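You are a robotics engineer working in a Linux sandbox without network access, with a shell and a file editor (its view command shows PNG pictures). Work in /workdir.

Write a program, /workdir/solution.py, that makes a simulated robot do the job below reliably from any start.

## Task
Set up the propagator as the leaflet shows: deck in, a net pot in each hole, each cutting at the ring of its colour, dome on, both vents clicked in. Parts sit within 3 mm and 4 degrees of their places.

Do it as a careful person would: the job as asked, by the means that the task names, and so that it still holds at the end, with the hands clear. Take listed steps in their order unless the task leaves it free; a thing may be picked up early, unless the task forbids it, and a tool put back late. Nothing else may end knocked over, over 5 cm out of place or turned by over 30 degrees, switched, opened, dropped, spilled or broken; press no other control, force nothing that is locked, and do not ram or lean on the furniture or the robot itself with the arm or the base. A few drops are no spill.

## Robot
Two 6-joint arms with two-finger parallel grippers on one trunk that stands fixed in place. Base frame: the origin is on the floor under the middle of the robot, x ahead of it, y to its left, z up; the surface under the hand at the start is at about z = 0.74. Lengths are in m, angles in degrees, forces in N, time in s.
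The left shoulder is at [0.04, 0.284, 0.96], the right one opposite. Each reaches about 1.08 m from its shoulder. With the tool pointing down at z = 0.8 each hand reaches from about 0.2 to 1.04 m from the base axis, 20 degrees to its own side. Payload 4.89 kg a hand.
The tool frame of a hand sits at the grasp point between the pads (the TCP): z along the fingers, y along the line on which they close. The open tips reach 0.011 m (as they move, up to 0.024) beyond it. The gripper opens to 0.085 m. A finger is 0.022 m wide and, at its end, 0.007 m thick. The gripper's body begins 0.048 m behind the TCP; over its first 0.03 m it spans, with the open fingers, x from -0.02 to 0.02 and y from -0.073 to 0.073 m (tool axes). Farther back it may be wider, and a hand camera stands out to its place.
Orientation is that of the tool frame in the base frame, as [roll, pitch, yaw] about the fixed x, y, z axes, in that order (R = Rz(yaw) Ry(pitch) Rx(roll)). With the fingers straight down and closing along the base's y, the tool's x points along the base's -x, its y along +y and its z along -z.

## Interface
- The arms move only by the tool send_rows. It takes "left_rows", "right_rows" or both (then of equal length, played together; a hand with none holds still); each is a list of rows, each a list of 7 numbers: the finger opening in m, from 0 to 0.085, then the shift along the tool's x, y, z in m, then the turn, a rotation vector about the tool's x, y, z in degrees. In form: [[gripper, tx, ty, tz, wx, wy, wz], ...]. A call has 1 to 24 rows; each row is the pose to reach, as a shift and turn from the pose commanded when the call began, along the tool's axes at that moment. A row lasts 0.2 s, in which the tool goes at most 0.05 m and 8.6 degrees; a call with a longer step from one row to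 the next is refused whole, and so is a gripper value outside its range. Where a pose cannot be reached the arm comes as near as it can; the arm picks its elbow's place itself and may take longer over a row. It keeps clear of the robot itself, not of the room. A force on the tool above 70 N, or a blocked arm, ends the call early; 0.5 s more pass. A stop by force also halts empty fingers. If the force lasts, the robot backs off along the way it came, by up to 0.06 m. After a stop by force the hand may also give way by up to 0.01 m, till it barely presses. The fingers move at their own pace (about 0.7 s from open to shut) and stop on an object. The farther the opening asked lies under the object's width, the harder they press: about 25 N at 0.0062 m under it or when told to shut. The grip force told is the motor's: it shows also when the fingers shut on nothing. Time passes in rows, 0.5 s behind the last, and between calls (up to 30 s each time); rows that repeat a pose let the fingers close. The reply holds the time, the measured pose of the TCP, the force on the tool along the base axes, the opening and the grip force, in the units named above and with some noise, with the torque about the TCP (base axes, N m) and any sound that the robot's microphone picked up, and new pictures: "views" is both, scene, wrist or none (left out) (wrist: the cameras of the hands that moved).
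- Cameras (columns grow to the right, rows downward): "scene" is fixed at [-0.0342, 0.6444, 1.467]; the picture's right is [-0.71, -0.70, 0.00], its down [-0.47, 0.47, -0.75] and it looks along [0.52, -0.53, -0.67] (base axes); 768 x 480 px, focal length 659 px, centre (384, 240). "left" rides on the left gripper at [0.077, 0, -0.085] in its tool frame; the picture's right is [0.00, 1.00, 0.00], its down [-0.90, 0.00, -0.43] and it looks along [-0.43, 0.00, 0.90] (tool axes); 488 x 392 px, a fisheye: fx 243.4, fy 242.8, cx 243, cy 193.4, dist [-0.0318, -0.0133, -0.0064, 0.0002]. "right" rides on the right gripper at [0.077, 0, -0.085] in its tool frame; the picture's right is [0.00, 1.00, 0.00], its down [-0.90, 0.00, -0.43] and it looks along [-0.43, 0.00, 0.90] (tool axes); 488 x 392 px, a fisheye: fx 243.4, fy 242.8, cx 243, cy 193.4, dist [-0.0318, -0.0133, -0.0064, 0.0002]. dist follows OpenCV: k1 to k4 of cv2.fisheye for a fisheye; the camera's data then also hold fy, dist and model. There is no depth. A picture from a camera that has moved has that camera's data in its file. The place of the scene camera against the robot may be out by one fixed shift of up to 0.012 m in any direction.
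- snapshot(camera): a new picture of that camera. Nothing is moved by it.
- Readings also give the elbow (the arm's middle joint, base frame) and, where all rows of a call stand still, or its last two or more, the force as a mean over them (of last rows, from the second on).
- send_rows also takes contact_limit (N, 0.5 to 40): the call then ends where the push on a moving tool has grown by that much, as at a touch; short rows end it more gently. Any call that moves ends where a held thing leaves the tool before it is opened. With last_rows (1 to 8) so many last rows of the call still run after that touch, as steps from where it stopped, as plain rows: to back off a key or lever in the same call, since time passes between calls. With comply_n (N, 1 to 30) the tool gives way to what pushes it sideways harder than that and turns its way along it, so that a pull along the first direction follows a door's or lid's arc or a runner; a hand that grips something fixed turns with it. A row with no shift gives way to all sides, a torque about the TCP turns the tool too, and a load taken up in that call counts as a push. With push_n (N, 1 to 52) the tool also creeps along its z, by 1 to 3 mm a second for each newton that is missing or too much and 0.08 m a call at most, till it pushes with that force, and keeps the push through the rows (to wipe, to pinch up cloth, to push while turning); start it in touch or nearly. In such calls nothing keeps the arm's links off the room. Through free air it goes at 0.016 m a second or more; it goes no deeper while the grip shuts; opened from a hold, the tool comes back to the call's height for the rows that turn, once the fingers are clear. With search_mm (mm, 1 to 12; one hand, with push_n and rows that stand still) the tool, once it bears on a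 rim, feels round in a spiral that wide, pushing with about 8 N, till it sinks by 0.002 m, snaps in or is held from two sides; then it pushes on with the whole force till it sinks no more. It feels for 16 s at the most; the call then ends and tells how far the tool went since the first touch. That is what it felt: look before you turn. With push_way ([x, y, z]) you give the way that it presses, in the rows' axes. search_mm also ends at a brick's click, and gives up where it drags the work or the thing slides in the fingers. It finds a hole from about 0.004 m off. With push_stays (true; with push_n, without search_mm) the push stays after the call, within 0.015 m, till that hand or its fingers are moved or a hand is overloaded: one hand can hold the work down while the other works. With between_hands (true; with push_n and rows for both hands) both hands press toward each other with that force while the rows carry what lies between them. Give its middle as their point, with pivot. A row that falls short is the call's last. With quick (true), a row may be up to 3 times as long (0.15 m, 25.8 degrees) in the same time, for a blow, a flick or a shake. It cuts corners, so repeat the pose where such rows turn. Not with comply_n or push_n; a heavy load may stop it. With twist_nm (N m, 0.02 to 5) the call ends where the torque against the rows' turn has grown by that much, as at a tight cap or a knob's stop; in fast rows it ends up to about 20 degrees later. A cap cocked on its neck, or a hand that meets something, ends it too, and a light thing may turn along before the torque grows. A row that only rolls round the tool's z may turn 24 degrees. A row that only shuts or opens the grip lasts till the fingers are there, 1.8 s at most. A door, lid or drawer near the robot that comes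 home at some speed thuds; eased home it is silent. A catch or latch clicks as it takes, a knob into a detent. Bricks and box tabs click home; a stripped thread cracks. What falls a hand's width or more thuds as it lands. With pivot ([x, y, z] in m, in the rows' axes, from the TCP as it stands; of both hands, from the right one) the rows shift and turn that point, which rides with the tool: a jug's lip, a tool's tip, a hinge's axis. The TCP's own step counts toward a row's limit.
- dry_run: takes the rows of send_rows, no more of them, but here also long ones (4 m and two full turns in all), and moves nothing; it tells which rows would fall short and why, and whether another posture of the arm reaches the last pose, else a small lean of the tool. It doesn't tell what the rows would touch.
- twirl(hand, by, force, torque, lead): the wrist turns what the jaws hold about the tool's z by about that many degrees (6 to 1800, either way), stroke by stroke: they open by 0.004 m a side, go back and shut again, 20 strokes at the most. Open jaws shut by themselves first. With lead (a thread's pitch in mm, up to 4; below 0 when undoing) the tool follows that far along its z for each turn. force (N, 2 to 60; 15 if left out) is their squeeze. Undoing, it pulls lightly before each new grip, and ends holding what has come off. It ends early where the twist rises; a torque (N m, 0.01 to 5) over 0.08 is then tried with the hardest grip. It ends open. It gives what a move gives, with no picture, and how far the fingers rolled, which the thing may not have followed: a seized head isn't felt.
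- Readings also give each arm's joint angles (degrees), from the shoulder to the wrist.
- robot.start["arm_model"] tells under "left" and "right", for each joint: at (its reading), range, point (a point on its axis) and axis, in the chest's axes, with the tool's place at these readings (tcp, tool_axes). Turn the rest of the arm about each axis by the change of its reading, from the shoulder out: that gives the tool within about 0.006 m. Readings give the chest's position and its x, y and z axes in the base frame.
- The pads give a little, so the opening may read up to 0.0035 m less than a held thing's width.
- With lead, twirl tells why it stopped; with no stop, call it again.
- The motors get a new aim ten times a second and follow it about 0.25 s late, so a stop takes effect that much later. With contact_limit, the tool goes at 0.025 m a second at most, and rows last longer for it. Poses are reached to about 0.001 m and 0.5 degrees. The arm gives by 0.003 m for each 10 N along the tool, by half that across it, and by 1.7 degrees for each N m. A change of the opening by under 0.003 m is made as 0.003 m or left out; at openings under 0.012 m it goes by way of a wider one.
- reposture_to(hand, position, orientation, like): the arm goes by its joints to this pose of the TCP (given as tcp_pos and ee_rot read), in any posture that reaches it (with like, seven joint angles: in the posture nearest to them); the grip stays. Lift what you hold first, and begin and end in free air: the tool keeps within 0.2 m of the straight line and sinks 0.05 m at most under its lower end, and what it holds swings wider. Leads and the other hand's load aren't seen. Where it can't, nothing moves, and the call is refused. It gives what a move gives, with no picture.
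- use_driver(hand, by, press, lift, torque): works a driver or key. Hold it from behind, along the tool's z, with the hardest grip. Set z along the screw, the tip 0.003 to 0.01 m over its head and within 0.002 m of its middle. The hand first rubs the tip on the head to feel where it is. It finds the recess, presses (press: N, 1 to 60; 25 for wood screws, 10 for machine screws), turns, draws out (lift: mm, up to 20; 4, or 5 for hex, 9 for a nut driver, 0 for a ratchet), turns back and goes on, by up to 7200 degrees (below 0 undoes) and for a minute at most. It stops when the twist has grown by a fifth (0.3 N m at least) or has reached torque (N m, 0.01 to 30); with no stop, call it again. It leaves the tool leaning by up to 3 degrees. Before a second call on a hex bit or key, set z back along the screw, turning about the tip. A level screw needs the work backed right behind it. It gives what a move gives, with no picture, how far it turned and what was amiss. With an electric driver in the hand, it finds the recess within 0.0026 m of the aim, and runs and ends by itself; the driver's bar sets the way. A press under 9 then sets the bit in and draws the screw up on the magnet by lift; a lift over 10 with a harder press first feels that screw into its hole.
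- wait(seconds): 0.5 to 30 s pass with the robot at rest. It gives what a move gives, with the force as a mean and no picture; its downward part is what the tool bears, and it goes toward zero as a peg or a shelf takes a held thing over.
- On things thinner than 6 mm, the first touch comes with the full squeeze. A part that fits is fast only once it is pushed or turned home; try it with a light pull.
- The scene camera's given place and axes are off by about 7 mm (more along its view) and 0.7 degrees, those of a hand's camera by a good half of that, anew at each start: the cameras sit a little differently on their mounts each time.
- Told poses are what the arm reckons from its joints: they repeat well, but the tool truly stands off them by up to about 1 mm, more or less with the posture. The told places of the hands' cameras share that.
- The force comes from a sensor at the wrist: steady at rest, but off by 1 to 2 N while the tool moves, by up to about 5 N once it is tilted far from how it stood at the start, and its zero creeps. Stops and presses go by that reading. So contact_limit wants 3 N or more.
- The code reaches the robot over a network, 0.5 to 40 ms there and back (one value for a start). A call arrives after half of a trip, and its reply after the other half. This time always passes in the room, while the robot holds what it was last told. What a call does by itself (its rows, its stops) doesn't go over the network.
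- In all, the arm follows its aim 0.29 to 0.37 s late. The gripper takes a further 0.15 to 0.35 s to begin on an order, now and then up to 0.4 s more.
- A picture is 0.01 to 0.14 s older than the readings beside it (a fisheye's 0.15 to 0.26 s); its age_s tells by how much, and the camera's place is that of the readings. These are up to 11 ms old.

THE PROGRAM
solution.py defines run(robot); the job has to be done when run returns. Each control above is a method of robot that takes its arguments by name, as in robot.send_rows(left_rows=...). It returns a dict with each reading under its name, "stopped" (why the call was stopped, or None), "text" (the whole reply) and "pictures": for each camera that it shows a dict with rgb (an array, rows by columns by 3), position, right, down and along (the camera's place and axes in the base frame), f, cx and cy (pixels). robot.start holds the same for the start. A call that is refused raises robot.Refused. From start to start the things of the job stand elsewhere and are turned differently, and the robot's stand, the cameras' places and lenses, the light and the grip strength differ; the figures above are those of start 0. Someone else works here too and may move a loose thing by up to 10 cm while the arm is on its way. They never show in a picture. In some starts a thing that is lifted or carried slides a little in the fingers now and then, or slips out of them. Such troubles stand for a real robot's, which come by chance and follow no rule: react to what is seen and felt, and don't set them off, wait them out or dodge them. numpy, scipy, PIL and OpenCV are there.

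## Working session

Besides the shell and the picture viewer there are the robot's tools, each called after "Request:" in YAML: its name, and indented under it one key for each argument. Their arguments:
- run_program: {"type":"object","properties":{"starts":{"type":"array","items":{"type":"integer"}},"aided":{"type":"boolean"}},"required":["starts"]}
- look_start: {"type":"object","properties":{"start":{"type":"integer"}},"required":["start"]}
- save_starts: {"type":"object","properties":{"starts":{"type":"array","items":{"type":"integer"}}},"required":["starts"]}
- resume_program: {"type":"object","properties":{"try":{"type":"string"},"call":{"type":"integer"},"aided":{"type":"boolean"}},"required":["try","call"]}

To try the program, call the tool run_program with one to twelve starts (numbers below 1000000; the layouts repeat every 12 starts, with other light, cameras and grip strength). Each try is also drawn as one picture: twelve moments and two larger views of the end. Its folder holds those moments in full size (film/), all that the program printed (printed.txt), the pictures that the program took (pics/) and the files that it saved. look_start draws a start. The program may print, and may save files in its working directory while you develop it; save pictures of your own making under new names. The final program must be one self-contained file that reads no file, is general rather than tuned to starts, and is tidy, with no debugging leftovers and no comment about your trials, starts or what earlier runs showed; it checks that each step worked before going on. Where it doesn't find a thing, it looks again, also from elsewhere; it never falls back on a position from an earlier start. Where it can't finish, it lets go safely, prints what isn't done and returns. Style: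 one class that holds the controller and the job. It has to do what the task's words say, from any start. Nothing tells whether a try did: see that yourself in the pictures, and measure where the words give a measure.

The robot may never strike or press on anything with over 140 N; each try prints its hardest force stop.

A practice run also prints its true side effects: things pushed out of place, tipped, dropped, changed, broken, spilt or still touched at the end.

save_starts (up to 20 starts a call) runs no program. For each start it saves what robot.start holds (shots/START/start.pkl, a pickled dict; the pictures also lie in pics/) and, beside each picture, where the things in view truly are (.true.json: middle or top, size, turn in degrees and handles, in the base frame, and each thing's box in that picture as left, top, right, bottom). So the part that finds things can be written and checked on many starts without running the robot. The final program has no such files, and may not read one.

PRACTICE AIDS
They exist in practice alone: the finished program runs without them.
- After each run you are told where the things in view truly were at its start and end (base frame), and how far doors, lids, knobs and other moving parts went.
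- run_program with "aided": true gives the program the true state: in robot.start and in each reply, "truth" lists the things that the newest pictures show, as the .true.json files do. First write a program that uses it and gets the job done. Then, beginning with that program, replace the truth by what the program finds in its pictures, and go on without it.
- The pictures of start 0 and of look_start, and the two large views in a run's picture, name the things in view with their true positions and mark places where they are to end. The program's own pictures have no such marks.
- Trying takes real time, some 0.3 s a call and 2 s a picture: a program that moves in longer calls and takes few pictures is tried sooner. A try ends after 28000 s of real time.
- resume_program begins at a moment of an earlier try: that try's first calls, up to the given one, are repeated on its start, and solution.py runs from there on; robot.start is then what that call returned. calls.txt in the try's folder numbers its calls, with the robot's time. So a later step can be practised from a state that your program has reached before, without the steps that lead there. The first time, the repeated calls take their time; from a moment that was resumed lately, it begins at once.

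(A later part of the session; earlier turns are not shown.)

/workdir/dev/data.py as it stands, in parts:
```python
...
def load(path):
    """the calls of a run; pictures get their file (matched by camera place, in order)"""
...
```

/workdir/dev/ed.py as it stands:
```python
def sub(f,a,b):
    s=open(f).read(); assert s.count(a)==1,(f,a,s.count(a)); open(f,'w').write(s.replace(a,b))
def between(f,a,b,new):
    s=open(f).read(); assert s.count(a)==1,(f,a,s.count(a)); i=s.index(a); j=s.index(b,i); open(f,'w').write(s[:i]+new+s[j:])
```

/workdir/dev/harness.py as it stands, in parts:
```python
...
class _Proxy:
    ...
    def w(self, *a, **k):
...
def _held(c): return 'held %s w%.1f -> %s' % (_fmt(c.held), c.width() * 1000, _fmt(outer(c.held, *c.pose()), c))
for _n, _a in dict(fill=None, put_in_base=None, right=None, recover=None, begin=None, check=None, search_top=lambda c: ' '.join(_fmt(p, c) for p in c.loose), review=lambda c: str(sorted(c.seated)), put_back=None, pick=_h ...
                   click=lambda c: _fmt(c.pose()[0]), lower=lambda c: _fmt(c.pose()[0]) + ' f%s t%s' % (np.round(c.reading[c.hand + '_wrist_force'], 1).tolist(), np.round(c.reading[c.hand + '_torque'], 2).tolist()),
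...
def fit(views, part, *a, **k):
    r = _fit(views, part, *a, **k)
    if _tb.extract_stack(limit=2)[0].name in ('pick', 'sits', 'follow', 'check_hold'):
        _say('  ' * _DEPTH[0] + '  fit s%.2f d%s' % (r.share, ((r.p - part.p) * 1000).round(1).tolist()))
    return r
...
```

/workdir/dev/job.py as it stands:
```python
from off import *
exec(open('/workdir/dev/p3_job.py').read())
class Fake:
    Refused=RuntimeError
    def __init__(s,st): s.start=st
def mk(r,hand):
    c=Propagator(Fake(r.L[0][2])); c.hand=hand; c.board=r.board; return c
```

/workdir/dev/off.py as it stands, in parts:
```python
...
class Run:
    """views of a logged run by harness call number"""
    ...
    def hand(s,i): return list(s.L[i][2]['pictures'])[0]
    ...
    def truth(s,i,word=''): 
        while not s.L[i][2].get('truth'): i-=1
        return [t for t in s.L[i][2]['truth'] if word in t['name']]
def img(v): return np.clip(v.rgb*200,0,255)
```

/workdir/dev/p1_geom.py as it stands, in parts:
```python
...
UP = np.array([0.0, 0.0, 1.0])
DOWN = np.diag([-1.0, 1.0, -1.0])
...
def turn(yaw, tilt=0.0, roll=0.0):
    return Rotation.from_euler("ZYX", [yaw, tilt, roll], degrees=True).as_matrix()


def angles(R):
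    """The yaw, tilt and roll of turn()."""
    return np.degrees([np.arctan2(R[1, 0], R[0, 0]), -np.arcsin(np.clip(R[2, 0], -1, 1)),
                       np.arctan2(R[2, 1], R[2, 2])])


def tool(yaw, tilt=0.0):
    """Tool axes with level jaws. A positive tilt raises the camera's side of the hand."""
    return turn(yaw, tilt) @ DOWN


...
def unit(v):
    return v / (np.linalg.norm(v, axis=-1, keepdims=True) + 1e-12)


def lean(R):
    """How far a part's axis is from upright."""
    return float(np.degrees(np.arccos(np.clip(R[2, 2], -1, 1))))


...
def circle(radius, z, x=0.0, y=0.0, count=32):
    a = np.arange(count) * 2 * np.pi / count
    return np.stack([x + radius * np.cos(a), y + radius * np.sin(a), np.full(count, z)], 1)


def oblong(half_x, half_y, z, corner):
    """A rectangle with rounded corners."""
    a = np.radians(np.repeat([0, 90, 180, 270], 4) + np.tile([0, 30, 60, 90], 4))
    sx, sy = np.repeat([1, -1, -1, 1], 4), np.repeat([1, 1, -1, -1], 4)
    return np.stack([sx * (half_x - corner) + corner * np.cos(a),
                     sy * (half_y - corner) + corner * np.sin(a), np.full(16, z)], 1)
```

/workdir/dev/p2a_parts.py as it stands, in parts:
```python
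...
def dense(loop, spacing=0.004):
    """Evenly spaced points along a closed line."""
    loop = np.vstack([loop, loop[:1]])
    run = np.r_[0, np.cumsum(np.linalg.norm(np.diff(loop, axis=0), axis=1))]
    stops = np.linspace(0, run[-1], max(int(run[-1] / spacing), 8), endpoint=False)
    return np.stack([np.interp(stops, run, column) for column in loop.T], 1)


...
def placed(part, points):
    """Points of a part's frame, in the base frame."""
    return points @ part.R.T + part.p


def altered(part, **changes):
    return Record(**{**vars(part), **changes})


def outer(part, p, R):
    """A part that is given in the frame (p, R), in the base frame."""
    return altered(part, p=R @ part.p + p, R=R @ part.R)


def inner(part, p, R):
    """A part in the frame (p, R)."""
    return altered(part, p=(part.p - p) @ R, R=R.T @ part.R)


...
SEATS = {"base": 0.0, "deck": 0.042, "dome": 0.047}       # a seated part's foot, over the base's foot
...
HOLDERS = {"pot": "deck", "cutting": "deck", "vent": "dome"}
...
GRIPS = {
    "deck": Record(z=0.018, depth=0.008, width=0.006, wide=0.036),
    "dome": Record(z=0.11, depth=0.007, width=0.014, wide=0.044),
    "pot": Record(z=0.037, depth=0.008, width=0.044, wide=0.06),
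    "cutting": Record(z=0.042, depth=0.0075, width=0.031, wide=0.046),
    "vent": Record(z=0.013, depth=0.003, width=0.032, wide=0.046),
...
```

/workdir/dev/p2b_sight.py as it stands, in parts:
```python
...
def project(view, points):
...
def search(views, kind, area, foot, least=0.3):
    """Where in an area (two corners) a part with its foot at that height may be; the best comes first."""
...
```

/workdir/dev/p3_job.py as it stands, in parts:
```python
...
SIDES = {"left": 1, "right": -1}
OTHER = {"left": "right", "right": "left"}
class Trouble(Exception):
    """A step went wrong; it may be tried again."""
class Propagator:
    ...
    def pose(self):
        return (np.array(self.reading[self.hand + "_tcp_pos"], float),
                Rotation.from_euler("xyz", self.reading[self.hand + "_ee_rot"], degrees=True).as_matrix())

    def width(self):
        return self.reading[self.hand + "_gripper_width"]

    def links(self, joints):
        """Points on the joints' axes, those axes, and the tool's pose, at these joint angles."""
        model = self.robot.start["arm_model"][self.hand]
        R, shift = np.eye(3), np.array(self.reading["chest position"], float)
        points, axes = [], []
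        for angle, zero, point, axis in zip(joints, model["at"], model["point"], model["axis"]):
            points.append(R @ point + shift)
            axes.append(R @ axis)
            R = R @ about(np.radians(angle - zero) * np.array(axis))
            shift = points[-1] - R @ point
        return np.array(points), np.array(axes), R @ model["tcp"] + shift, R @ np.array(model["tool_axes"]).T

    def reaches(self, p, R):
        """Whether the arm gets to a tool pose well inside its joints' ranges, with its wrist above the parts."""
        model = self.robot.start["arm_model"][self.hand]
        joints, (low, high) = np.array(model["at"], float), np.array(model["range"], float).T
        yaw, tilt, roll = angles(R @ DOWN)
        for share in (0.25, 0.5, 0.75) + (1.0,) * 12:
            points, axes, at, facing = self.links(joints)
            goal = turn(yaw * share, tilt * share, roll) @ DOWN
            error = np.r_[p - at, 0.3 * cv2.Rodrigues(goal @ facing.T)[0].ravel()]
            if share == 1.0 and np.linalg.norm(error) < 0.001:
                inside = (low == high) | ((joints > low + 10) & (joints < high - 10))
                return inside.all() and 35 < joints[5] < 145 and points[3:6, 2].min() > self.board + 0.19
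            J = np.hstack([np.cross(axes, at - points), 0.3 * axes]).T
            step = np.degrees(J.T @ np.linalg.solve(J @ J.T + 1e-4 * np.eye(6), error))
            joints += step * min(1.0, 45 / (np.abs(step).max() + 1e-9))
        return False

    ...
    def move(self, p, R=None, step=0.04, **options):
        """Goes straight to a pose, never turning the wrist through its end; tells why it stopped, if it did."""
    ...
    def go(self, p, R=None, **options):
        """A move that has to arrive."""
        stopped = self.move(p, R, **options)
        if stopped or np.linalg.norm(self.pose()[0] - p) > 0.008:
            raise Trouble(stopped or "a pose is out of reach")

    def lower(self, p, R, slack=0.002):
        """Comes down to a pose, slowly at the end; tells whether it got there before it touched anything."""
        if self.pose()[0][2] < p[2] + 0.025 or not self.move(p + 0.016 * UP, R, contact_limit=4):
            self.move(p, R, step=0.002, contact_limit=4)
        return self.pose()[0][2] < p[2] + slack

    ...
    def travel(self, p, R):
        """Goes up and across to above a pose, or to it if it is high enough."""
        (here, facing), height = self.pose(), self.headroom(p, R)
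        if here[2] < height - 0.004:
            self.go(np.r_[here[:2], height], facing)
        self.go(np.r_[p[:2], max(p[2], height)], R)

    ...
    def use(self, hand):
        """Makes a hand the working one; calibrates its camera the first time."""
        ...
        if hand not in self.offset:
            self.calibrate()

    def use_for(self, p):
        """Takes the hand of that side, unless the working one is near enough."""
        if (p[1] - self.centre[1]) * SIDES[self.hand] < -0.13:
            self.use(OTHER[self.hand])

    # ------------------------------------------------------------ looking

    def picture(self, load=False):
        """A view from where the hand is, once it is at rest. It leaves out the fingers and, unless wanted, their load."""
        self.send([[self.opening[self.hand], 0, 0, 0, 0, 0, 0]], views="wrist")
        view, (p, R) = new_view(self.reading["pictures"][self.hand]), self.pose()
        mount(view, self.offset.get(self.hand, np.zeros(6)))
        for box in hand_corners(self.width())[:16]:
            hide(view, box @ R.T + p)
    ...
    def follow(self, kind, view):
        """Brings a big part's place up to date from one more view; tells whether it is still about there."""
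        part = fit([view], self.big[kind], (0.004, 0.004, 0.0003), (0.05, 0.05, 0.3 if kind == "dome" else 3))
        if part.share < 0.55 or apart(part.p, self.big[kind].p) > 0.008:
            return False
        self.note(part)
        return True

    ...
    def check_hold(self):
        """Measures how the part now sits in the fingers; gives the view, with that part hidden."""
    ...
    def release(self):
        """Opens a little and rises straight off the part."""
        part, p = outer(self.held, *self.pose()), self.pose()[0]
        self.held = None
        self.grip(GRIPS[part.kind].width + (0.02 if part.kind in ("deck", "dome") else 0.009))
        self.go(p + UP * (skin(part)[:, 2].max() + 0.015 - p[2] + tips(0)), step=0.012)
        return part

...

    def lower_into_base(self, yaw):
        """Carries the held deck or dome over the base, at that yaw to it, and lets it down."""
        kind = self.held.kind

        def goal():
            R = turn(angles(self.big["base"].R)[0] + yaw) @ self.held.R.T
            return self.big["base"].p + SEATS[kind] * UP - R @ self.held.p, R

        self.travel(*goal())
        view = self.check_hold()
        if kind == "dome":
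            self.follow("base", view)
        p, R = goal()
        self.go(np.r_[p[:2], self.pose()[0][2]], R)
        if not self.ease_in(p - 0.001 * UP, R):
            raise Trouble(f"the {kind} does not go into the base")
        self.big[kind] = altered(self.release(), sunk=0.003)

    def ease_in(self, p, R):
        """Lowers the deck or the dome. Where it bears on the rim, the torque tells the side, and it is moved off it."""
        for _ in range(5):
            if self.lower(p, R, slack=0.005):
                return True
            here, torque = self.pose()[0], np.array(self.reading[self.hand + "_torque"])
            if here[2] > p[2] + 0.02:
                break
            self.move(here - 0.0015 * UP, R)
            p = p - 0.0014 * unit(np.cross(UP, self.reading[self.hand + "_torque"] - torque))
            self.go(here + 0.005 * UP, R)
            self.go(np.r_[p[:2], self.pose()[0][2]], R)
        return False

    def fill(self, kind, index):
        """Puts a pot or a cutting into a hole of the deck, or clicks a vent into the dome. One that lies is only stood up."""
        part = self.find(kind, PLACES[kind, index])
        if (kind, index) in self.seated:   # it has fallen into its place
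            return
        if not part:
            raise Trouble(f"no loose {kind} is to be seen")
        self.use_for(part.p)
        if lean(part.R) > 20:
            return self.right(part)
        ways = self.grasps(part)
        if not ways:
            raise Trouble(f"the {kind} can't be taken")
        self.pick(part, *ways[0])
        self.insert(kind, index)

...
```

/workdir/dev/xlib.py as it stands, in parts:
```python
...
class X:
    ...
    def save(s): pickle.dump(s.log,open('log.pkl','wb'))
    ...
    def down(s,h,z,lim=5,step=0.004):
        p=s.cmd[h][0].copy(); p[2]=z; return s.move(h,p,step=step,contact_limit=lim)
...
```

```bash
cd /workdir/dev; export OMP_NUM_THREADS=1 OPENBLAS_NUM_THREADS=1; cat > moved.py <<'E'
import sys,glob,os,numpy as np
from data import load
# things that turn up at a place where no hand has been
for d in sorted(sum([glob.glob('/workdir/runs/'+a+'*') for a in sys.argv[1:]],[])):
    if not os.path.exists(d+'/log.pkl'): continue
    L=load(os.path.basename(d)); known={}; out=[]; path=[]
    for i,(n,k,e) in enumerate(L):
        path+=[e[h+'_tcp_pos'] for h in ('left','right') if h+'_tcp_pos' in e]
        for t in e.get('truth') or []:
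            c=np.array(t['centre']); K=known.setdefault(t['name'],[])
            if not any(np.linalg.norm(c-q)<.006 for q in K):
                P=np.array(path)-c
                if i and not ((np.hypot(P[:,0],P[:,1])<.03)&(P[:,2]<(.08 if 'dome' in t['name'] else .045))).any(): out.append('   [%d] %s %s t%d (%d known)'%(i,t['name'],c,t['tilt'],len(K)))
                K.append(c)
    print(os.path.basename(d),len(L),{k[:9]:sum(t['name']==k for t in L[0][2].get('truth',[])) for k in known}); print('\n'.join(out[:8])) if out else None
E
timeout 500 python moved.py 014 011
```

```text
014_start24 402 {'green pro': 1, 'grey cell': 1, 'black net': 6, 'lime cutt': 2, 'marbled c': 2, 'purple cu': 2, 'clear pro': 1, 'orange ai': 1}
014_start25 392 {'green pro': 1, 'grey cell': 1, 'black net': 6, 'lime cutt': 2, 'marbled c': 2, 'purple cu': 2, 'clear pro': 1, 'orange ai': 1}
014_start26 543 {'green pro': 1, 'grey cell': 1, 'black net': 6, 'lime cutt': 2, 'marbled c': 2, 'purple cu': 2, 'clear pro': 1, 'orange ai': 1}
   [65] orange air vent [0.422 0.082 0.758] t0 (1 known)
014_start27 578 {'green pro': 1, 'grey cell': 1, 'black net': 6, 'lime cutt': 2, 'marbled c': 2, 'purple cu': 2, 'clear pro': 1, 'orange ai': 1}
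   [118] orange air vent [0.329 0.008 0.758] t0 (1 known)
014_start29 412 {'green pro': 1, 'grey cell': 1, 'black net': 6, 'lime cutt': 2, 'marbled c': 2, 'purple cu': 2, 'clear pro': 1, 'orange ai': 1}
014_start30 409 {'green pro': 1, 'grey cell': 1, 'black net': 6, 'lime cutt': 2, 'marbled c': 2, 'purple cu': 2, 'clear pro': 1, 'orange ai': 1}
```

```bash
cd /workdir/dev; export OMP_NUM_THREADS=1 OPENBLAS_NUM_THREADS=1; cat > e.py <<'E'
from ed import *
f='p3_job.py'
sub(f,'''    def links(self, joints):
        """Points on the joints' axes, those axes, and the tool's pose, at these joint angles."""
        model = self.robot.start["arm_model"][self.hand]
''','''    def links(self, model, joints):
        """Points on the joints' axes, those axes, and the tool's pose, at these joint angles."""
''')
sub(f,'''    def reaches(self, p, R):
        """Whether the arm gets to a tool pose well inside its joints' ranges, with its wrist above the parts."""
        model = self.robot.start["arm_model"][self.hand]
''','''    def reaches(self, p, R, hand=None):
        """Whether the arm gets to a tool pose inside its joints' ranges, with its wrist above the parts."""
        model = self.robot.start["arm_model"][hand or self.hand]
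''')
sub(f,'self.links(joints)','self.links(model, joints)')
sub(f,'((joints > low + 10) & (joints < high - 10))','((joints > low + 3) & (joints < high - 3))')
between(f,'    def use_for(self, p):','    # ------------------------------------------------------------ looking','''    def use_for(self, p):
        """Takes a hand that reaches a place: the one of that side, unless the working one is near enough."""
        hands = [self.hand, OTHER[self.hand]][::-1 if (p - self.centre)[1] * SIDES[self.hand] < -0.13 else 1]
        self.use(next((hand for hand in hands if self.reaches(p + 0.03 * UP, tool(0), hand)), hands[0]))

''')
between(f,'    def lower_into_base(self, yaw):','    def fill(self, kind, index):','''    def lower_into_base(self, yaw):
        """Carries the held deck or dome over the base, at that yaw to it, and lets it down.

        Where it bears on the rim, it is lifted and tried a little farther from there: an end
        that bears tips it in the fingers, and a side that bears shows in the torque.
        """
        kind, nudge, away = self.held.kind, np.zeros(3), None

        def goal():
            R = turn(angles(self.big["base"].R)[0] + yaw) @ self.held.R.T
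            return self.big["base"].p + nudge + (SEATS[kind] - 0.001) * UP - R @ self.held.p, R

        for _ in range(5):
            p, R = goal()
            self.travel(p + 0.035 * R[:, 0] * (kind == "dome"), R)     # its clear edge shows against the board
            view = self.check_hold()
            if kind == "dome" and not (self.follow("base", view) or self.follow("deck", view)):
                raise Trouble("the base is not where it was")
            if away is not None:
                tipped = outer(self.held, *self.pose()).R
                nudge += 0.0014 * (unit(tipped[:, 2] * [1, 1, 0]) if lean(tipped) > 1.5 else away)
            p, R = goal()
            self.go(np.r_[p[:2], self.pose()[0][2]], R)
            if self.lower(p, R, slack=0.0037):
                if kind == "deck" and not self.follow("base", self.check_hold()):
                    raise Trouble("the base is not where it was")
                self.big[kind] = altered(self.release(), sunk=0.003)
                return
            here, torque = self.pose()[0], np.array(self.reading[self.hand + "_torque"])
            if here[2] > p[2] + 0.02:
                break
            self.move(here - 0.0015 * UP, R)
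            away = unit(np.cross(self.reading[self.hand + "_torque"] - torque, UP))
        raise Trouble(f"the {kind} does not go into the base")

''')
E
python e.py; sed -i 's/ ease_in=None,//' harness.py; cat > v2.py <<'E'
from job import *
import json
r=Run('014_start26'); c=mk(r,'left')
for y in np.arange(0,.7,.1):
    print('%.1f'%y,[(h,[round(float(x),2) for x in (lambda l:(min(l),max(l)) if l else ())([x for x in np.arange(.15,1.0,.01) if c.reaches(np.array([x,y,.78]),tool(0),h)])]) for h in SIDES])
for s in range(12):
    T=[t for f in glob.glob('/workdir/shots/%d/**/*scene*.true.json'%s,recursive=True) for t in (lambda j:j if isinstance(j,list) else j['things'])(json.load(open(f)))]
    P=np.array([t['centre'] for t in T if any(w in t['name'] for w in ('pot','cutting','vent'))]); print(s,len(P),P.min(0),P.max(0),[ (t['name'][:9],t['centre'][:2]) for t in T if 'base' in t['name'] or 'dome' in t['name'] or 'deck' in t['name']])
E
timeout 500 python v2.py
```

```text
0.0 [('left', [0.15, 0.88]), ('right', [0.15, 0.88])]
0.1 [('left', [0.15, 0.92]), ('right', [0.15, 0.82])]
0.2 [('left', [0.21, 0.95]), ('right', [0.15, 0.74])]
0.3 [('left', [0.3, 0.97]), ('right', [0.15, 0.63])]
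0.4 [('left', [0.33, 0.98]), ('right', [0.15, 0.48])]
0.5 [('left', [0.31, 0.98]), ('right', [])]
0.6 [('left', [0.26, 0.96]), ('right', [])]
0 13 [ 0.372 -0.374  0.758] [0.507 0.5   0.801] [('green pro', [0.59, 0.04]), ('grey cell', [0.595, -0.225]), ('clear pro', [0.595, 0.305])]
1 13 [ 0.323 -0.389  0.756] [0.48  0.495 0.801] [('green pro', [0.54, 0.09]), ('grey cell', [0.545, -0.175]), ('clear pro', [0.565, 0.318])]
2 13 [ 0.427 -0.438  0.756] [0.543 0.441 0.801] [('green pro', [0.64, 0.04]), ('grey cell', [0.645, -0.225]), ('clear pro', [0.641, 0.284])]
3 13 [ 0.281 -0.395  0.756] [0.471 0.384 0.801] [('green pro', [0.54, -0.01]), ('grey cell', [0.545, -0.275]), ('clear pro', [0.575, 0.223])]
4 13 [ 0.372 -0.415  0.758] [0.473 0.404 0.801] [('green pro', [0.59, -0.01]), ('grey cell', [0.595, -0.275]), ('clear pro', [0.616, 0.26])]
5 13 [ 0.43  -0.594  0.756] [0.562 0.303 0.801] [('green pro', [0.632, -0.052]), ('grey cell', [0.645, -0.375]), ('clear pro', [0.686, 0.185])]
6 13 [ 0.281 -0.487  0.756] [0.43  0.397 0.801] [('green pro', [0.558, 0.01]), ('grey cell', [0.545, -0.275]), ('clear pro', [0.57, 0.256])]
7 13 [ 0.413 -0.483  0.757] [0.503 0.419 0.801] [('green pro', [0.671, -0.034]), ('grey cell', [0.648, -0.292]), ('clear pro', [0.659, 0.3])]
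8 13 [ 0.471 -0.489  0.758] [0.581 0.305 0.801] [('green pro', [0.691, -0.082]), ('grey cell', [0.697, -0.347]), ('clear pro', [0.72, 0.204])]
9 13 [ 0.323 -0.365  0.758] [0.429 0.507 0.801] [('green pro', [0.561, 0.007]), ('grey cell', [0.54, -0.227]), ('clear pro', [0.525, 0.276])]
10 13 [ 0.433 -0.401  0.756] [0.579 0.415 0.801] [('green pro', [0.7, 0.002]), ('grey cell', [0.663, -0.271]), ('clear pro', [0.738, 0.239])]
11 13 [ 0.481 -0.39   0.757] [0.61  0.558 0.801] [('green pro', [0.69, 0.09]), ('grey cell', [0.695, -0.175]), ('clear pro', [0.695, 0.355])]
```

```bash
cd /workdir/runs; for k in pot lime marbled purple vent deck; do echo $k; grep -h -B1 "check_hold() = view held <$k" 014*/dbg.txt | grep -v '^--' | paste - - | sed -E 's/.*fit s([0-9.]+) d(\[[^]]*\]).* l([0-9.]+) s[0-9.]+ (err\[[^]]*\]) (t[0-9]+).*/\1 d\2 l\3 \4 \5/' | sort | awk 'NR<=5' | cut -c1-150; done; grep -h "fit s" 014*/dbg.txt | wc -l
```

```text
pot
0.53 d[-1.1, 0.5, 4.3] l0.5 err[-0.7, 0.3, 5.2] t1
0.68 d[-0.8, 1.0, -0.9] l0.4 err[-1.1, 1.8, -0.7] t1
0.69 d[-1.5, 0.7, 2.1] l0.2 err[-1.4, 1.1, 1.6] t0
0.73 d[0.0, 0.6, -0.8] l0.2 err[0.0, 0.5, -0.1] t1
0.73 d[0.5, 1.2, -0.4] l0.1 err[0.1, 1.4, 0.2] t0
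lime
0.60 d[0.7, 0.9, 1.7] l0.1 err[1.0, 0.5, 1.6] t0
0.79 d[1.5, 0.3, -0.0] l0.6 err[1.6, 0.8, -0.7] t1
0.83 d[0.5, -0.1, 0.6] l0.3 err[1.5, 0.2, 1.1] t0
0.85 d[0.1, 0.6, 1.8] l0.3 err[0.0, 0.1, 1.9] t0
0.85 d[1.1, -0.2, 0.5] l0.1 err[1.3, -0.9, 0.7] t0
marbled
0.75 d[1.6, -0.0, 0.9] l0.3 err[0.9, 0.4, 0.4] t1
0.82 d[0.9, -0.1, 0.2] l0.1 err[1.7, 0.2, 1.1] t0
0.86 d[0.8, -0.4, 0.5] l0.4 err[2.2, -0.8, 0.8] t0
0.87 d[0.6, 0.9, 1.0] l0.4 err[0.7, 1.5, 1.3] t0
0.89 d[-0.3, 1.4, -0.3] l0.7 err[1.2, -0.1, 0.2] t0
purple
0.56 d[1.8, 1.6, 5.0] l5.3 err[-0.9, -0.6, 5.8] t0
0.67 d[0.6, 0.3, 0.2] l0.1 err[0.9, 1.5, 0.3] t0
0.69 d[1.4, 2.3, 9.3] l5.1 err[-2.2, -1.7, 9.4] t0
0.81 d[0.6, 1.0, 0.4] l0.1 err[1.9, 0.9, 0.4] t1
0.87 d[1.0, -0.0, 0.5] l0.2 err[2.3, -0.5, 1.1] t0
vent
      fit s0.95 d[-1.1, -0.2, 1.2]	  [384] check_hold() = view held <vent [0.7, 0.9, 32.0] y-120.4 l179.8 s0.95> w31.9 -> <vent [589.2, 98.8, 930.6] y
      fit s0.95 d[0.8, 0.4, 1.2]	  [525] check_hold() = view held <vent [0.1, 0.8, 32.7] y-119.8 l179.6 s0.95> w31.6 -> <vent [641.6, -19.6, 933.3] y-
      fit s1.00 d[-0.6, 0.6, 0.3]	  [394] check_hold() = view held <vent [1.2, -0.1, 33.3] y-119.7 l179.7 s1.00> w31.5 -> <vent [636.1, -110.2, 924.0]
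0.83 d[-0.1, 0.5, 1.0] l0.5 err[-0.8, 1.0, 1.1] t2
0.96 d[0.4, -0.8, 0.7] l0.1 err[0.8, -0.5, 2.0] t1
deck
0.98 d[0.2, -0.2, 0.1] l0.2 err[-0.3, 1.8, -0.0] t0
1.00 d[-0.1, -0.2, -0.4] l0.2 err[-0.5, -1.7, -0.2] t0
1.00 d[-0.4, 0.0, 0.1] l0.2 err[-0.1, 0.7, 0.5] t0
1.00 d[-1.2, 0.1, 0.1] l0.3 err[-1.6, 0.5, 0.8] t0
1.00 d[0.4, -0.1, -0.0] l0.4 err[1.0, 0.2, 0.6] t1
411
```

```bash
cd /workdir/dev; cat > holdstat.py <<'E'
import re,glob,sys,numpy as np
rows={}
for f in sorted(sum([glob.glob('/workdir/runs/'+a+'*/dbg.txt') for a in sys.argv[1:]],[])):
    pick=None
    for l in open(f):
        m=re.search(r'\[(\d+)\] (pick|check_hold)\(\) = \S+ held <(\w+) (\[.*?\]) y\S+ l(\S+) s(\S+)> w(\S+) -> .*?(?:err(\[.*?\]) t(\d+))?>',l)
        if not m: continue
        if m[2]=='pick': pick=m
        elif pick and m[8] and pick[8]:
            k='cutting' if m[3] in('lime','marbled','purple') else m[3]
            rows.setdefault(k,[]).append((f.split('/')[-2],int(m[1]),float(m[6]),np.array(eval(m[4]))-eval(pick[4]),np.array(eval(m[8])),int(m[9]),float(m[5])-float(pick[5]),np.array(eval(pick[8]))))
np.set_printoptions(precision=1,suppress=True)
for k,R in rows.items():
    D=np.array([r[3] for r in R]); E=np.array([r[4] for r in R]); P=np.array([r[7] for r in R])
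    print(k,len(R),'share',np.round(np.percentile([r[2] for r in R],[0,10,50])*100),'d mean',D.mean(0),'sd',D.std(0),'| err',E.mean(0),E.std(0),'| pick err',P.mean(0),P.std(0))
    for r in R:
        if np.abs(r[3]).max()>2.5 or r[5]>2 or np.abs(r[4]).max()>3.5: print('    ',r[:3],'d',r[3],'err',r[4],'t',r[5],'dl %.1f'%r[6])
E
python holdstat.py 014
```

```text
deck 6 share [ 98.  99. 100.] d mean [-0.  -0.1  0. ] sd [0.2 0.7 0.2] | err [-0.   0.4  0.2] [1.  1.  0.4] | pick err [-0.2  0.3  0.4] [0.4 1.  0.2]
pot 34 share [53. 73. 88.] d mean [-1.5  0.4 15.4] sd [5.1 0.6 5.1] | err [ 0.   0.5 -0.3] [1.  0.8 1.1] | pick err [-0.2  0.6  0.3] [0.5 1.  0.5]
     ('014_start24', 95, 0.78) d [ 0.   1.2 17.6] err [-0.1  1.3 -0.1] t 0 dl 0.1
     ('014_start24', 112, 0.73) d [-1.6  0.8 17.5] err [0.1 1.4 0.2] t 0 dl 0.4
     ('014_start24', 129, 0.86) d [ 0.7  0.5 18. ] err [0.2 0.1 0.1] t 0 dl 0.2
     ('014_start24', 146, 0.73) d [ 0.3  0.6 18. ] err [ 0.   0.5 -0.1] t 1 dl 0.4
     ('014_start24', 163, 0.74) d [ 1.2  0.8 18. ] err [-0.2 -0.  -0.4] t 0 dl 0.4
     ('014_start24', 181, 0.98) d [-1.3  0.8  3.5] err [-0.8  0.3 -1.4] t 79 dl 4.3
     ('014_start24', 204, 0.53) d [-21.    1.1   2.1] err [-0.7  0.3  5.2] t 1 dl 35.0
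     ('014_start25', 95, 0.84) d [-2.3 -0.6 18.5] err [ 2.   0.8 -0.6] t 1 dl 0.1
     ('014_start25', 112, 0.75) d [-1.8  0.9 17.9] err [ 2.2 -0.4 -0.5] t 1 dl -0.1
     ('014_start25', 129, 0.9) d [-0.4  0.2 17.4] err [ 1.4  0.3 -0.3] t 0 dl 0.2
     ('014_start26', 95, 0.94) d [ 0.1  0.1 17.5] err [0.8 1.6 0.1] t 0 dl -0.4
     ('014_start26', 112, 0.91) d [ 0.1  0.7 18.4] err [ 0.7  0.6 -0.3] t 0 dl -0.3
     ('014_start26', 129, 0.92) d [ 0.4  0.4 18.3] err [ 1.2  0.6 -0.4] t 1 dl -0.1
     ('014_start26', 146, 0.88) d [-0.7  1.4 18. ] err [ 1.4  1.4 -0.4] t 1 dl -0.4
     ('014_start26', 163, 0.85) d [ 0.4  0.8 18.7] err [ 1.   0.1 -0.7] t 0 dl 0.0
     ('014_start26', 180, 0.82) d [-0.9  0.1 17.5] err [ 1.4  1.5 -0.7] t 0 dl -0.1
     ('014_start27', 95, 0.9) d [ 0.6  1.1 17.2] err [-1.6  1.  -0.5] t 1 dl 0.2
     ('014_start27', 112, 0.84) d [ 0.1  0.2 17.4] err [-0.6  1.1 -1. ] t 0 dl 0.1
     ('014_start27', 129, 0.94) d [ 0.   0.6 16.9] err [-0.3  1.3 -0.6] t 0 dl -0.1
     ('014_start27', 146, 0.69) d [ 1.1  0.6 14.5] err [-1.4  1.1  1.6] t 0 dl 0.1
     ('014_start27', 163, 0.86) d [ 0.3  0.1 17.6] err [-0.4  0.9 -1.1] t 1 dl 0.3
     ('014_start27', 181, 0.98) d [0.  0.9 0.7] err [-1.4  1.  -0.9] t 85 dl 0.0
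     ('014_start27', 204, 0.98) d [-0.4  1.4  3.2] err [-1.8  0.4 -1.5] t 79 dl 4.7
     ('014_start27', 227, 0.68) d [-22.    1.    7.5] err [-1.1  1.8 -0.7] t 1 dl 35.1
     ('014_start29', 95, 0.89) d [ 0.6  0.4 16.8] err [-0.8  0.6 -0.7] t 1 dl 0.1
     ('014_start29', 112, 0.88) d [ 0.5  0.2 17.7] err [ 0.1 -0.3 -1.2] t 0 dl -0.2
     ('014_start29', 129, 0.98) d [ 0.6  0.4 17.1] err [ 0.   0.4 -0.3] t 0 dl 0.0
     ('014_start29', 146, 0.9) d [-0.2  0.5 17.4] err [-0.1  0.2 -0.5] t 1 dl 0.0
     ('014_start29', 163, 0.83) d [ 1.1  0.3 17. ] err [-0.3  0.4 -0.8] t 1 dl -0.1
     ('014_start29', 180, 0.78) d [-0.3  0.8 17.7] err [-0.3  1.1 -1. ] t 1 dl -0.2
     ('014_start30', 95, 0.92) d [-0.5 -0.5 17.1] err [ 0.4 -1.1 -0.8] t 0 dl -0.3
     ('014_start30', 112, 0.92) d [-2.5 -0.8 17.1] err [ 0.  -1.2  0.2] t 0 dl 0.1
     ('014_start30', 129, 0.88) d [-1.1 -0.7 17.4] err [ 0.  -0.6  0. ] t 0 dl 0.0
     ('014_start30', 146, 0.89) d [-2.2 -1.2 17.2] err [ 0.4 -0.9 -0.1] t 0 dl 0.0
cutting 25 share [56. 68. 87.] d mean [-0.7  0.5 -0.9] sd [0.8 0.5 2.2] | err [0.9 0.2 1.5] [1.  0.9 2.1] | pick err [0.2 0.1 0.1] [0.6 0.9 0.6]
     ('014_start24', 311, 0.69) d [-2.5  0.8 -9.3] err [-2.2 -1.7  9.4] t 0 dl -4.7
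     ('014_start26', 217, 0.94) d [-0.3 -0.8 -1.7] err [0.4 0.2 2.2] t 85 dl 0.0
     ('014_start26', 355, 0.56) d [-2.4  0.  -5. ] err [-0.9 -0.6  5.8] t 0 dl -4.7
     ('014_start27', 246, 0.93) d [-0.7  1.2  3.1] err [-0.6  0.9  2.2] t 1 dl 0.0
     ('014_start29', 217, 1.0) d [-0.9  0.9  1.3] err [ 0.3 -0.4  4.7] t 85 dl 8.1
dome 5 share [71. 72. 78.] d mean [-4.  -0.   1.4] sd [2.7 0.4 0.8] | err [ 0.1  3.2 -1.4] [0.6 2.2 0.6] | pick err [ 0.2  1.5 -0.2] [0.6 1.5 0.3]
     ('014_start24', 348, 0.71) d [-4.9  0.3  1.8] err [-0.6  3.1 -1.8] t 0 dl -2.1
     ('014_start26', 391, 0.8) d [-5.5 -0.4  1.8] err [ 0.9  4.2 -1.1] t 0 dl -2.1
     ('014_start26', 433, 0.73) d [-4.6 -0.2  2.2] err [ 0.7  6.7 -2.4] t 3 dl -1.1
     ('014_start26', 472, 0.78) d [-6.2  0.7  0. ] err [-0.1  1.5 -0.8] t 2 dl -2.4
vent 3 share [83. 86. 96.] d mean [  0.1   0.1 -94.9] sd [1.4 0.7 0.3] | err [-0.   0.4  1.2] [0.7 0.6 0.6] | pick err [-0.1  1.3 -0.3] [0.5 1.2 0.2]
     ('014_start24', 367, 0.83) d [  1.2   0.2 -94.7] err [-0.8  1.   1.1] t 2 dl 0.1
     ('014_start26', 508, 0.96) d [  0.9  -0.8 -95.3] err [ 0.8 -0.5  2. ] t 1 dl -0.1
     ('014_start29', 377, 1.0) d [ -1.9   0.8 -94.7] err [-0.1  0.6  0.6] t 1 dl 0.0
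```

```bash
cd /workdir/runs; sed -n '/fill pot 0/,/fill pot 1/p' 014_start24*/dbg.txt | cut -c1-200 | tail -16;  sed -n '/fill cutting 5/,/put_in_base/p' 014_start24*/dbg.txt | cut -c1-200 | head -20
```

```text
      fit s1.00 d[-0.0, -0.3, 0.0]
    [90] lower() = True [434.3, 110.4, 801.0] f[-0.2, 0.6, 0.2] t[-0.08, -0.03, 0.01]
  [92] pick(60) = None held <pot [-0.3, 0.3, 51.9] y-123.2 l179.6 s1.00> w41.2 -> <pot [434.6, 111.4, 778.7] y3.4 l0.0 s1.00 err[0.6, 0.4, 0.2] t0>
  [92] way_in(pot 0) = 40 
      fit s0.77 d[-0.5, 1.0, -0.5]
      fit s0.78 d[-0.7, 0.7, -0.3]
  [95] check_hold() = view held <pot [-0.2, 1.2, 52.2] y-123.2 l179.6 s0.78> w41.2 -> <pot [621.8, 100.4, 832.4] y-16.9 l0.4 s0.78 err[-0.1, 1.3, -0.1] t0>
      fit s0.96 d[-0.4, 0.3, -0.2]
  [95] follow(deck) = True 
  [98] lower() = True [623.5, 99.0, 819.6] f[-0.1, 0.9, 0.7] t[-0.13, -0.02, 0.01]
  [100] release() = <pot [622.8, 100.1, 767.4] y-16.9 l0.4 s0.78 err[-0.1, 1.0, 7.9] t0> 
      fit s0.96 d[0.0, -0.1, -0.2]
  [101] follow(deck) = True 
      fit s1.00 d[0.4, -0.7, 0.1]
  [101] sits(pot 0) = True 
[101 186s] > left fill pot 1
[299 534s] > right fill cutting 5
  [299 534s] > right pick <purple [381.2, -286.3, 749.3] y-75.1 l0.0 s0.89 err[0.2, 1.7, 0.3] t0> -70.09 0
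      fit s0.88 d[0.7, -0.9, 0.0]
    [306] lower() = True [381.8, -287.5, 807.4] f[1.2, 0.0, 0.1] t[-0.02, 0.15, 0.01]
  [308] pick() = None held <purple [0.2, 0.4, 58.2] y-175.3 l179.5 s0.88> w30.7 -> <purple [381.3, -287.1, 779.3] y-75.1 l0.1 s0.88 err[-0.6, 0.9, 0.3] t0>
  [308] way_in(cutting 5) = 40 
      fit s0.69 d[1.4, 2.3, 9.3]
  [311] check_hold() = view held <purple [-2.3, 1.2, 48.9] y-175.3 l174.8 s0.69> w30.7 -> <purple [558.0, -16.3, 852.6] y35.3 l5.1 s0.69 err[-2.2, -1.7, 9.4] t0>
      fit s1.00 d[0.0, -0.2, -0.1]
  [311] follow(deck) = True 
  [315] lower() = True [560.7, -18.4, 825.0] f[1.4, -0.1, 0.5] t[0.02, 0.19, -0.01]
  [317] release() = <purple [558.4, -18.8, 776.1] y35.4 l0.4 s0.69 err[1.6, 1.8, 12.1] t0> 
      fit s0.89 d[-0.0, 0.2, -0.1]
  [318] follow(deck) = True 
      fit s0.96 d[-0.1, 0.2, -0.1]
  [318] sits(cutting 5) = True 
[318 568s] > right put_in_base dome
```

```bash
cd /workdir/dev; export OMP_NUM_THREADS=1 OPENBLAS_NUM_THREADS=1; cat > v3.py <<'E'
from job import *
MID={'pot': .0195, 'cutting': .052, 'vent': .0095, 'deck': .0135, 'dome': .06}
out=[]
for n in sys.argv[1:]:
    r=Run(n); pick=None
    for l in open(r.dir+'/dbg.txt'):
        m=re.search(r'\[(\d+)\] pick\(.*?\) = \S+ held <(\w+) (\[.*?\]) y(\S+) l(\S+) s(\S+)> w(\S+) -> <\w+ (\[.*?\]) y(\S+) l(\S+)',l)
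        if m: pick=m; first=True
        m=re.search(r'\[(\d+)\] (!! )?check_hold',l)
        if not m or float(pick[10])>5: continue
        k='cutting' if pick[2] in('lime','marbled','purple') else pick[2]
        e=r.L[int(pick[1])][2]; v=r.view(int(m[1])); h=r.hand(int(m[1]))
        R0=Rotation.from_euler('xyz',e[h+'_ee_rot'],degrees=True).as_matrix()
        if lean(R0@DOWN)>5: continue
        held=Record(kind=k,p=np.array(eval(pick[3]))/1000,R=R0.T@turn(float(pick[9])),sunk=-1)
        before=outer(held,v.tcp,v.tool); t=min(r.truth(int(m[1]),k),key=lambda t:np.linalg.norm(t['centre']-before.p))
        fits=[fit([v],before,sh,sw,axes=v.tool,reaches=re_) for sh,sw,re_ in ((0.0005,0.05,(3,2,2)),((0.002,0.0007,0.003),0.05,(9,7,5,3,2,2)),((0.002,0.0007,0.003),(0.05,4,0.2),(9,7,5,3,2,2)))]
        er=[((placed(f,MID[k]*UP)-t['centre'])@v.tool*1000) for f in [before]+fits]
        out.append((k,n,int(m[1]),[f.share for f in fits],er,t['tilt'],lean(before.R.T@fits[2].R)))
np.set_printoptions(precision=1)
for k in MID:
    O=[o for o in out if o[0]==k]
    if not O: continue
    E=np.array([o[4] for o in O]); S=np.array([o[3] for o in O])
    print(k,len(O),'share med',np.round(100*np.median(S,0)),'min',np.round(100*S.min(0))); print('  rms',np.sqrt((E**2).mean(0)).tolist() and np.round(np.sqrt((E**2).mean(0)),1).tolist())
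    for o in O:
        if np.abs(o[4]).max()>3.3 or max(o[3])>o[3][0]+.1: print('   ',o[1][-2:],o[2],np.round(100*np.array(o[3])),*o[4],'t',o[5],'%.1f'%o[6])
E
timeout 550 python v3.py 014_start24 014_start25 014_start26 014_start27 014_start29 014_start30
```

```text
pot 31 share med [86. 85. 88.] min [61. 55. 57.]
  rms [[0.9, 0.4, 0.4], [0.7, 0.9, 0.6], [0.9, 0.9, 1.1], [1.0, 0.9, 1.3]]
    24 204 [61. 55. 65.] [-0.2 -0.4 -0.8] [-0.3  0.7 -0.8] [ 0.3  0.7 -5. ] [ 0.5  0.8 -4.3] t 1 2.2
    27 112 [77. 84. 90.] [0.8 0.3 0.3] [1.3 0.5 0.7] [1.1 0.5 1.1] [1.2 0.4 1. ] t 0 1.3
    27 227 [71. 68. 57.] [-0.2  0.8 -0.2] [-0.   1.9 -0. ] [-0.3  2.   0.6] [ 0.8  2.  -4.3] t 1 1.8
    30 112 [77. 92. 90.] [ 1.1 -0.2 -0.3] [ 0.1 -1.  -0.9] [-0.6 -1.1 -0.1] [-0.8 -1.1  0. ] t 0 1.2
cutting 24 share med [82. 87. 85.] min [45. 50. 34.]
  rms [[1.1, 0.4, 1.2], [1.4, 0.6, 1.3], [1.4, 0.7, 1.4], [1.5, 0.7, 2.6]]
    24 241 [45. 60. 65.] [-0.2 -0.5  0.1] [-1.1  0.4 -0.5] [-1.1  0.4 -1.6] [-1.3  0.2 -1.6] t 0 1.8
    24 311 [62. 58. 66.] [ 0.8 -0.7 -0.3] [-0.8  0.1 -1.2] [-1.5  0.3 -1.7] [ 2.7  0.2 -9.2] t 0 4.8
    26 355 [61. 50. 52.] [-1.1 -0.2 -1. ] [-1.6 -0.4 -1.4] [-0.2 -0.4 -5. ] [ 1.4 -0.2 -6.4] t 0 5.2
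    27 246 [48. 93. 97.] [ 0.8 -0.1 -5.3] [ 1.1  0.7 -5.2] [ 0.   1.1 -2.3] [-0.1  1.1 -2.4] t 1 1.2
    29 199 [76. 87. 83.] [-0.9 -0.6  1.1] [-1.7  0.4  0.5] [-1.8  0.4  0.3] [-2.2  0.4  0.4] t 0 0.9
    29 241 [65. 79. 79.] [0.1 0.5 0.6] [-0.6  1.2  0.2] [-1.2  1.3  0.7] [-1.6  1.3  0.8] t 1 0.7
vent 6 share med [98. 96. 98.] min [78. 83. 83.]
  rms [[73.1, 39.1, 28.8], [73.1, 39.2, 28.9], [72.7, 39.2, 29.5], [72.9, 39.2, 29.1]]
    24 384 [ 95.  95. 100.] [-101.3   56.6  -42.1] [-101.2   57.3  -42.2] [-100.5   57.4  -43.3] [-100.9   57.5  -42.7] t 0 1.7
    26 525 [95. 95. 96.] [-102.3  -59.2  -44.1] [-102.8  -58.5  -44.5] [-102.3  -58.3  -45.2] [-102.7  -58.3  -44.7] t 0 1.5
    29 394 [100. 100. 100.] [-106.3  -49.8  -35.6] [-105.9  -49.9  -35.4] [-105.5  -50.   -35.9] [-105.8  -50.   -35.5] t 0 1.5
deck 6 share med [100. 100. 100.] min [98. 98. 98.]
  rms [[1.1, 0.4, 0.4], [1.1, 0.9, 0.4], [1.1, 0.9, 0.4], [1.1, 0.9, 0.5]]
dome 5 share med [65. 65. 81.] min [57. 55. 72.]
  rms [[1.8, 0.7, 0.5], [2.0, 0.7, 0.4], [4.9, 0.8, 3.3], [3.9, 0.8, 1.4]]
    26 391 [65. 63. 80.] [-0.9 -0.5 -0.7] [-1.2 -0.7 -0.7] [-6.9 -0.9  5.4] [-4.2 -0.9  1.1] t 0 2.1
    26 433 [63. 65. 72.] [-3.6 -0.7  0.2] [-4.  -0.6  0.1] [-8.5 -0.7  4.8] [-6.7 -0.6  2.2] t 3 1.4
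    26 472 [57. 55. 89.] [ 1.7 -0.9  0.7] [ 1.1 -0.6  0.4] [ 0.6 -0.5  0.9] [-1.6 -0.4  0.9] t 2 2.8
```

```bash
cd /workdir/dev; export OMP_NUM_THREADS=1 OPENBLAS_NUM_THREADS=1; cat > e.py <<'E'
from ed import *
f='p3_job.py'
between(f,'    def check_hold(self):','        self.held = inner(part, p, R)','''    def check_hold(self):
        """Measures how the part now sits in the fingers; gives the view, with that part hidden."""
        view, (p, R), kind = self.picture(load=True), self.pose(), self.held.kind
        before = outer(self.held, p, R)
        measure = partial(fit, [view], before, (0.002, 0.0007, 0.004), axes=R, reaches=(9, 7, 5, 3, 2, 2))
        part = measure((0.05, 4, 0.2))
        if kind in HOLDERS:                # a small part has slid or tipped only where that is plain to see
            still = altered(before, share=fit([view], before, 0.0005, 0.05, reaches=(3, 2, 2)).share)
            part = max((still, 0.0), (measure(0.05), 0.17), (part, 0.22), key=lambda pair: pair[0].share - pair[1])[0]
        if abs(self.width() - GRIPS[kind].width) > 0.005 or part.share < 0.25:
            raise Trouble(f"the {kind} is not in the hand as it was")
''')
E
python e.py; cat > v4.py <<'E'
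from job import *
np.set_printoptions(precision=1)
for n in sys.argv[1:]:
    r=Run(n)
    for l in open(r.dir+'/dbg.txt'):
        m=re.search(r'\[(\d+)\] locate\((dome)\) = <\w+ (\[.*?\]) y(\S+)',l)
        if not m: continue
        i=int(m[1]); V=[r.view(j) for j in [j for j in r.shots if j<=i][-2:]]; t=r.truth(i,'dome')[0]
        g=Record(kind='dome',p=np.array(eval(m[3]))/1000,R=turn(float(m[4]))); rise=g.p[2]-r.board>.02; g.sunk=.003 if rise else -.001
        s=''
        for sw in ((1,1,10),(1,3,10)):
            f=fit(V,g,(0.02,0.02,0.01),sw,axes=g.R,reaches=(12,10,7,5,3,2,2))
            s+=' | dz %.1f top dz %.1f pitch %.1f roll %.1f s%.2f'%(1000*(f.p[2]-r.board-.047*rise),1000*(placed(f,.11*UP)[2]-r.board-.047*rise-.11),*angles(f.R)[1:],f.share)
        print(n[-7:],i,int(rise),t['centre'][2],t['tilt'],s)
E
timeout 550 python v4.py 014_start24 014_start26 014_start29 011_start4
```

```text
start24 323 0 0.809 0  | dz -1.4 top dz -1.4 pitch -0.1 roll -0.0 s0.99 | dz -1.4 top dz -1.4 pitch -0.1 roll -0.0 s0.99
start24 357 1 0.861 3  | dz 0.8 top dz 0.8 pitch 0.4 roll -0.4 s0.86 | dz 0.6 top dz 0.5 pitch 1.1 roll -0.3 s0.84
start24 394 1 0.856 0  | dz -1.4 top dz -1.4 pitch 0.0 roll 0.0 s0.81 | dz -1.4 top dz -1.4 pitch 0.0 roll 0.0 s0.81
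start26 366 0 0.809 0  | dz 0.3 top dz 0.3 pitch -0.0 roll 0.0 s0.99 | dz 0.3 top dz 0.3 pitch -0.0 roll 0.0 s0.99
start26 404 1 0.861 3  | dz 4.3 top dz 4.2 pitch 0.5 roll -0.5 s0.82 | dz 4.5 top dz 4.4 pitch 2.2 roll -0.3 s0.85
start26 423 1 0.861 3  | dz 4.1 top dz 4.1 pitch 0.2 roll -0.4 s0.93 | dz 4.1 top dz 4.1 pitch 2.0 roll 0.3 s0.93
start26 442 1 0.861 3  | dz 4.5 top dz 4.5 pitch 0.0 roll -0.4 s0.86 | dz 4.4 top dz 4.4 pitch 0.2 roll -0.5 s0.86
start26 461 1 0.861 3  | dz 4.3 top dz 4.3 pitch 0.4 roll -0.6 s0.89 | dz 4.6 top dz 4.5 pitch 2.5 roll -0.6 s0.91
start26 485 1 0.856 0  | dz -1.5 top dz -1.5 pitch -0.1 roll -0.6 s0.85 | dz -1.4 top dz -1.4 pitch -0.5 roll 0.6 s0.83
start26 535 1 0.856 0  | dz -0.1 top dz -0.1 pitch -0.0 roll 0.8 s0.91 | dz -0.0 top dz -0.0 pitch -0.2 roll 0.7 s0.91
start29 328 0 0.809 0  | dz 1.0 top dz 1.0 pitch 0.2 roll -0.1 s0.88 | dz 1.0 top dz 1.0 pitch 0.2 roll -0.1 s0.88
start29 333 0 0.809 0  | dz 0.4 top dz 0.4 pitch 0.1 roll -0.0 s0.95 | dz 0.4 top dz 0.4 pitch 0.1 roll -0.0 s0.95
start29 367 1 0.856 0  | dz -2.0 top dz -2.0 pitch -0.2 roll 0.4 s0.81 | dz -2.0 top dz -2.0 pitch -1.1 roll 0.5 s0.81
start29 404 1 0.856 0  | dz -1.8 top dz -1.8 pitch -0.3 roll 0.5 s0.79 | dz -1.2 top dz -1.2 pitch -1.8 roll 0.6 s0.81Traceback (most recent call last):
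  File "/workdir/dev/v4.py", line 4, in <module>
    r=Run(n)
  File "/workdir/dev/off.py", line 34, in __init__
    s.L=load(name); s.dir=glob.glob('/workdir/runs/'+name+'*')[0]; s.off={}; s.tint={}
        ~~~~^^^^^^
  File "/workdir/dev/data.py", line 17, in load
    with open(path,'rb') as f:
         ~~~~^^^^^^^^^^^
FileNotFoundError: [Errno 2] No such file or directory: '/workdir/runs/011_start4/log.pkl'
```

```bash
cd /workdir/dev; export OMP_NUM_THREADS=1 OPENBLAS_NUM_THREADS=1; cat > v5.py <<'E'
from job import *
from PIL import Image
ims=[]
for n,i in (('014_start24',357),('014_start26',485),('014_start29',367)):
    r=Run(n); V=[r.view(j) for j in [j for j in r.shots if j<=i][-2:]]; t=r.truth(i,'dome')[0]
    row=[]
    for v in V:
        im=cv2.resize(img(v).astype(np.uint8),None,fx=1.5,fy=1.5,interpolation=cv2.INTER_CUBIC)
        g=Record(kind='dome',p=np.array(t['centre'])-[0,0,.06],R=turn(t['yaw']))
        for u in project(v,placed(g,dense(oblong(.093,.063,.1,.005),.012))): cv2.circle(im,(int(u[0]*1.5),int(u[1]*1.5)),1,(255,0,0),-1)
        row.append(im[70:470,90:640])
    ims.append(np.hstack(row))
Image.fromarray(np.vstack(ims)).save('/tmp/a.png')
E
timeout 550 python v5.py
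```

```text
(no output)
```

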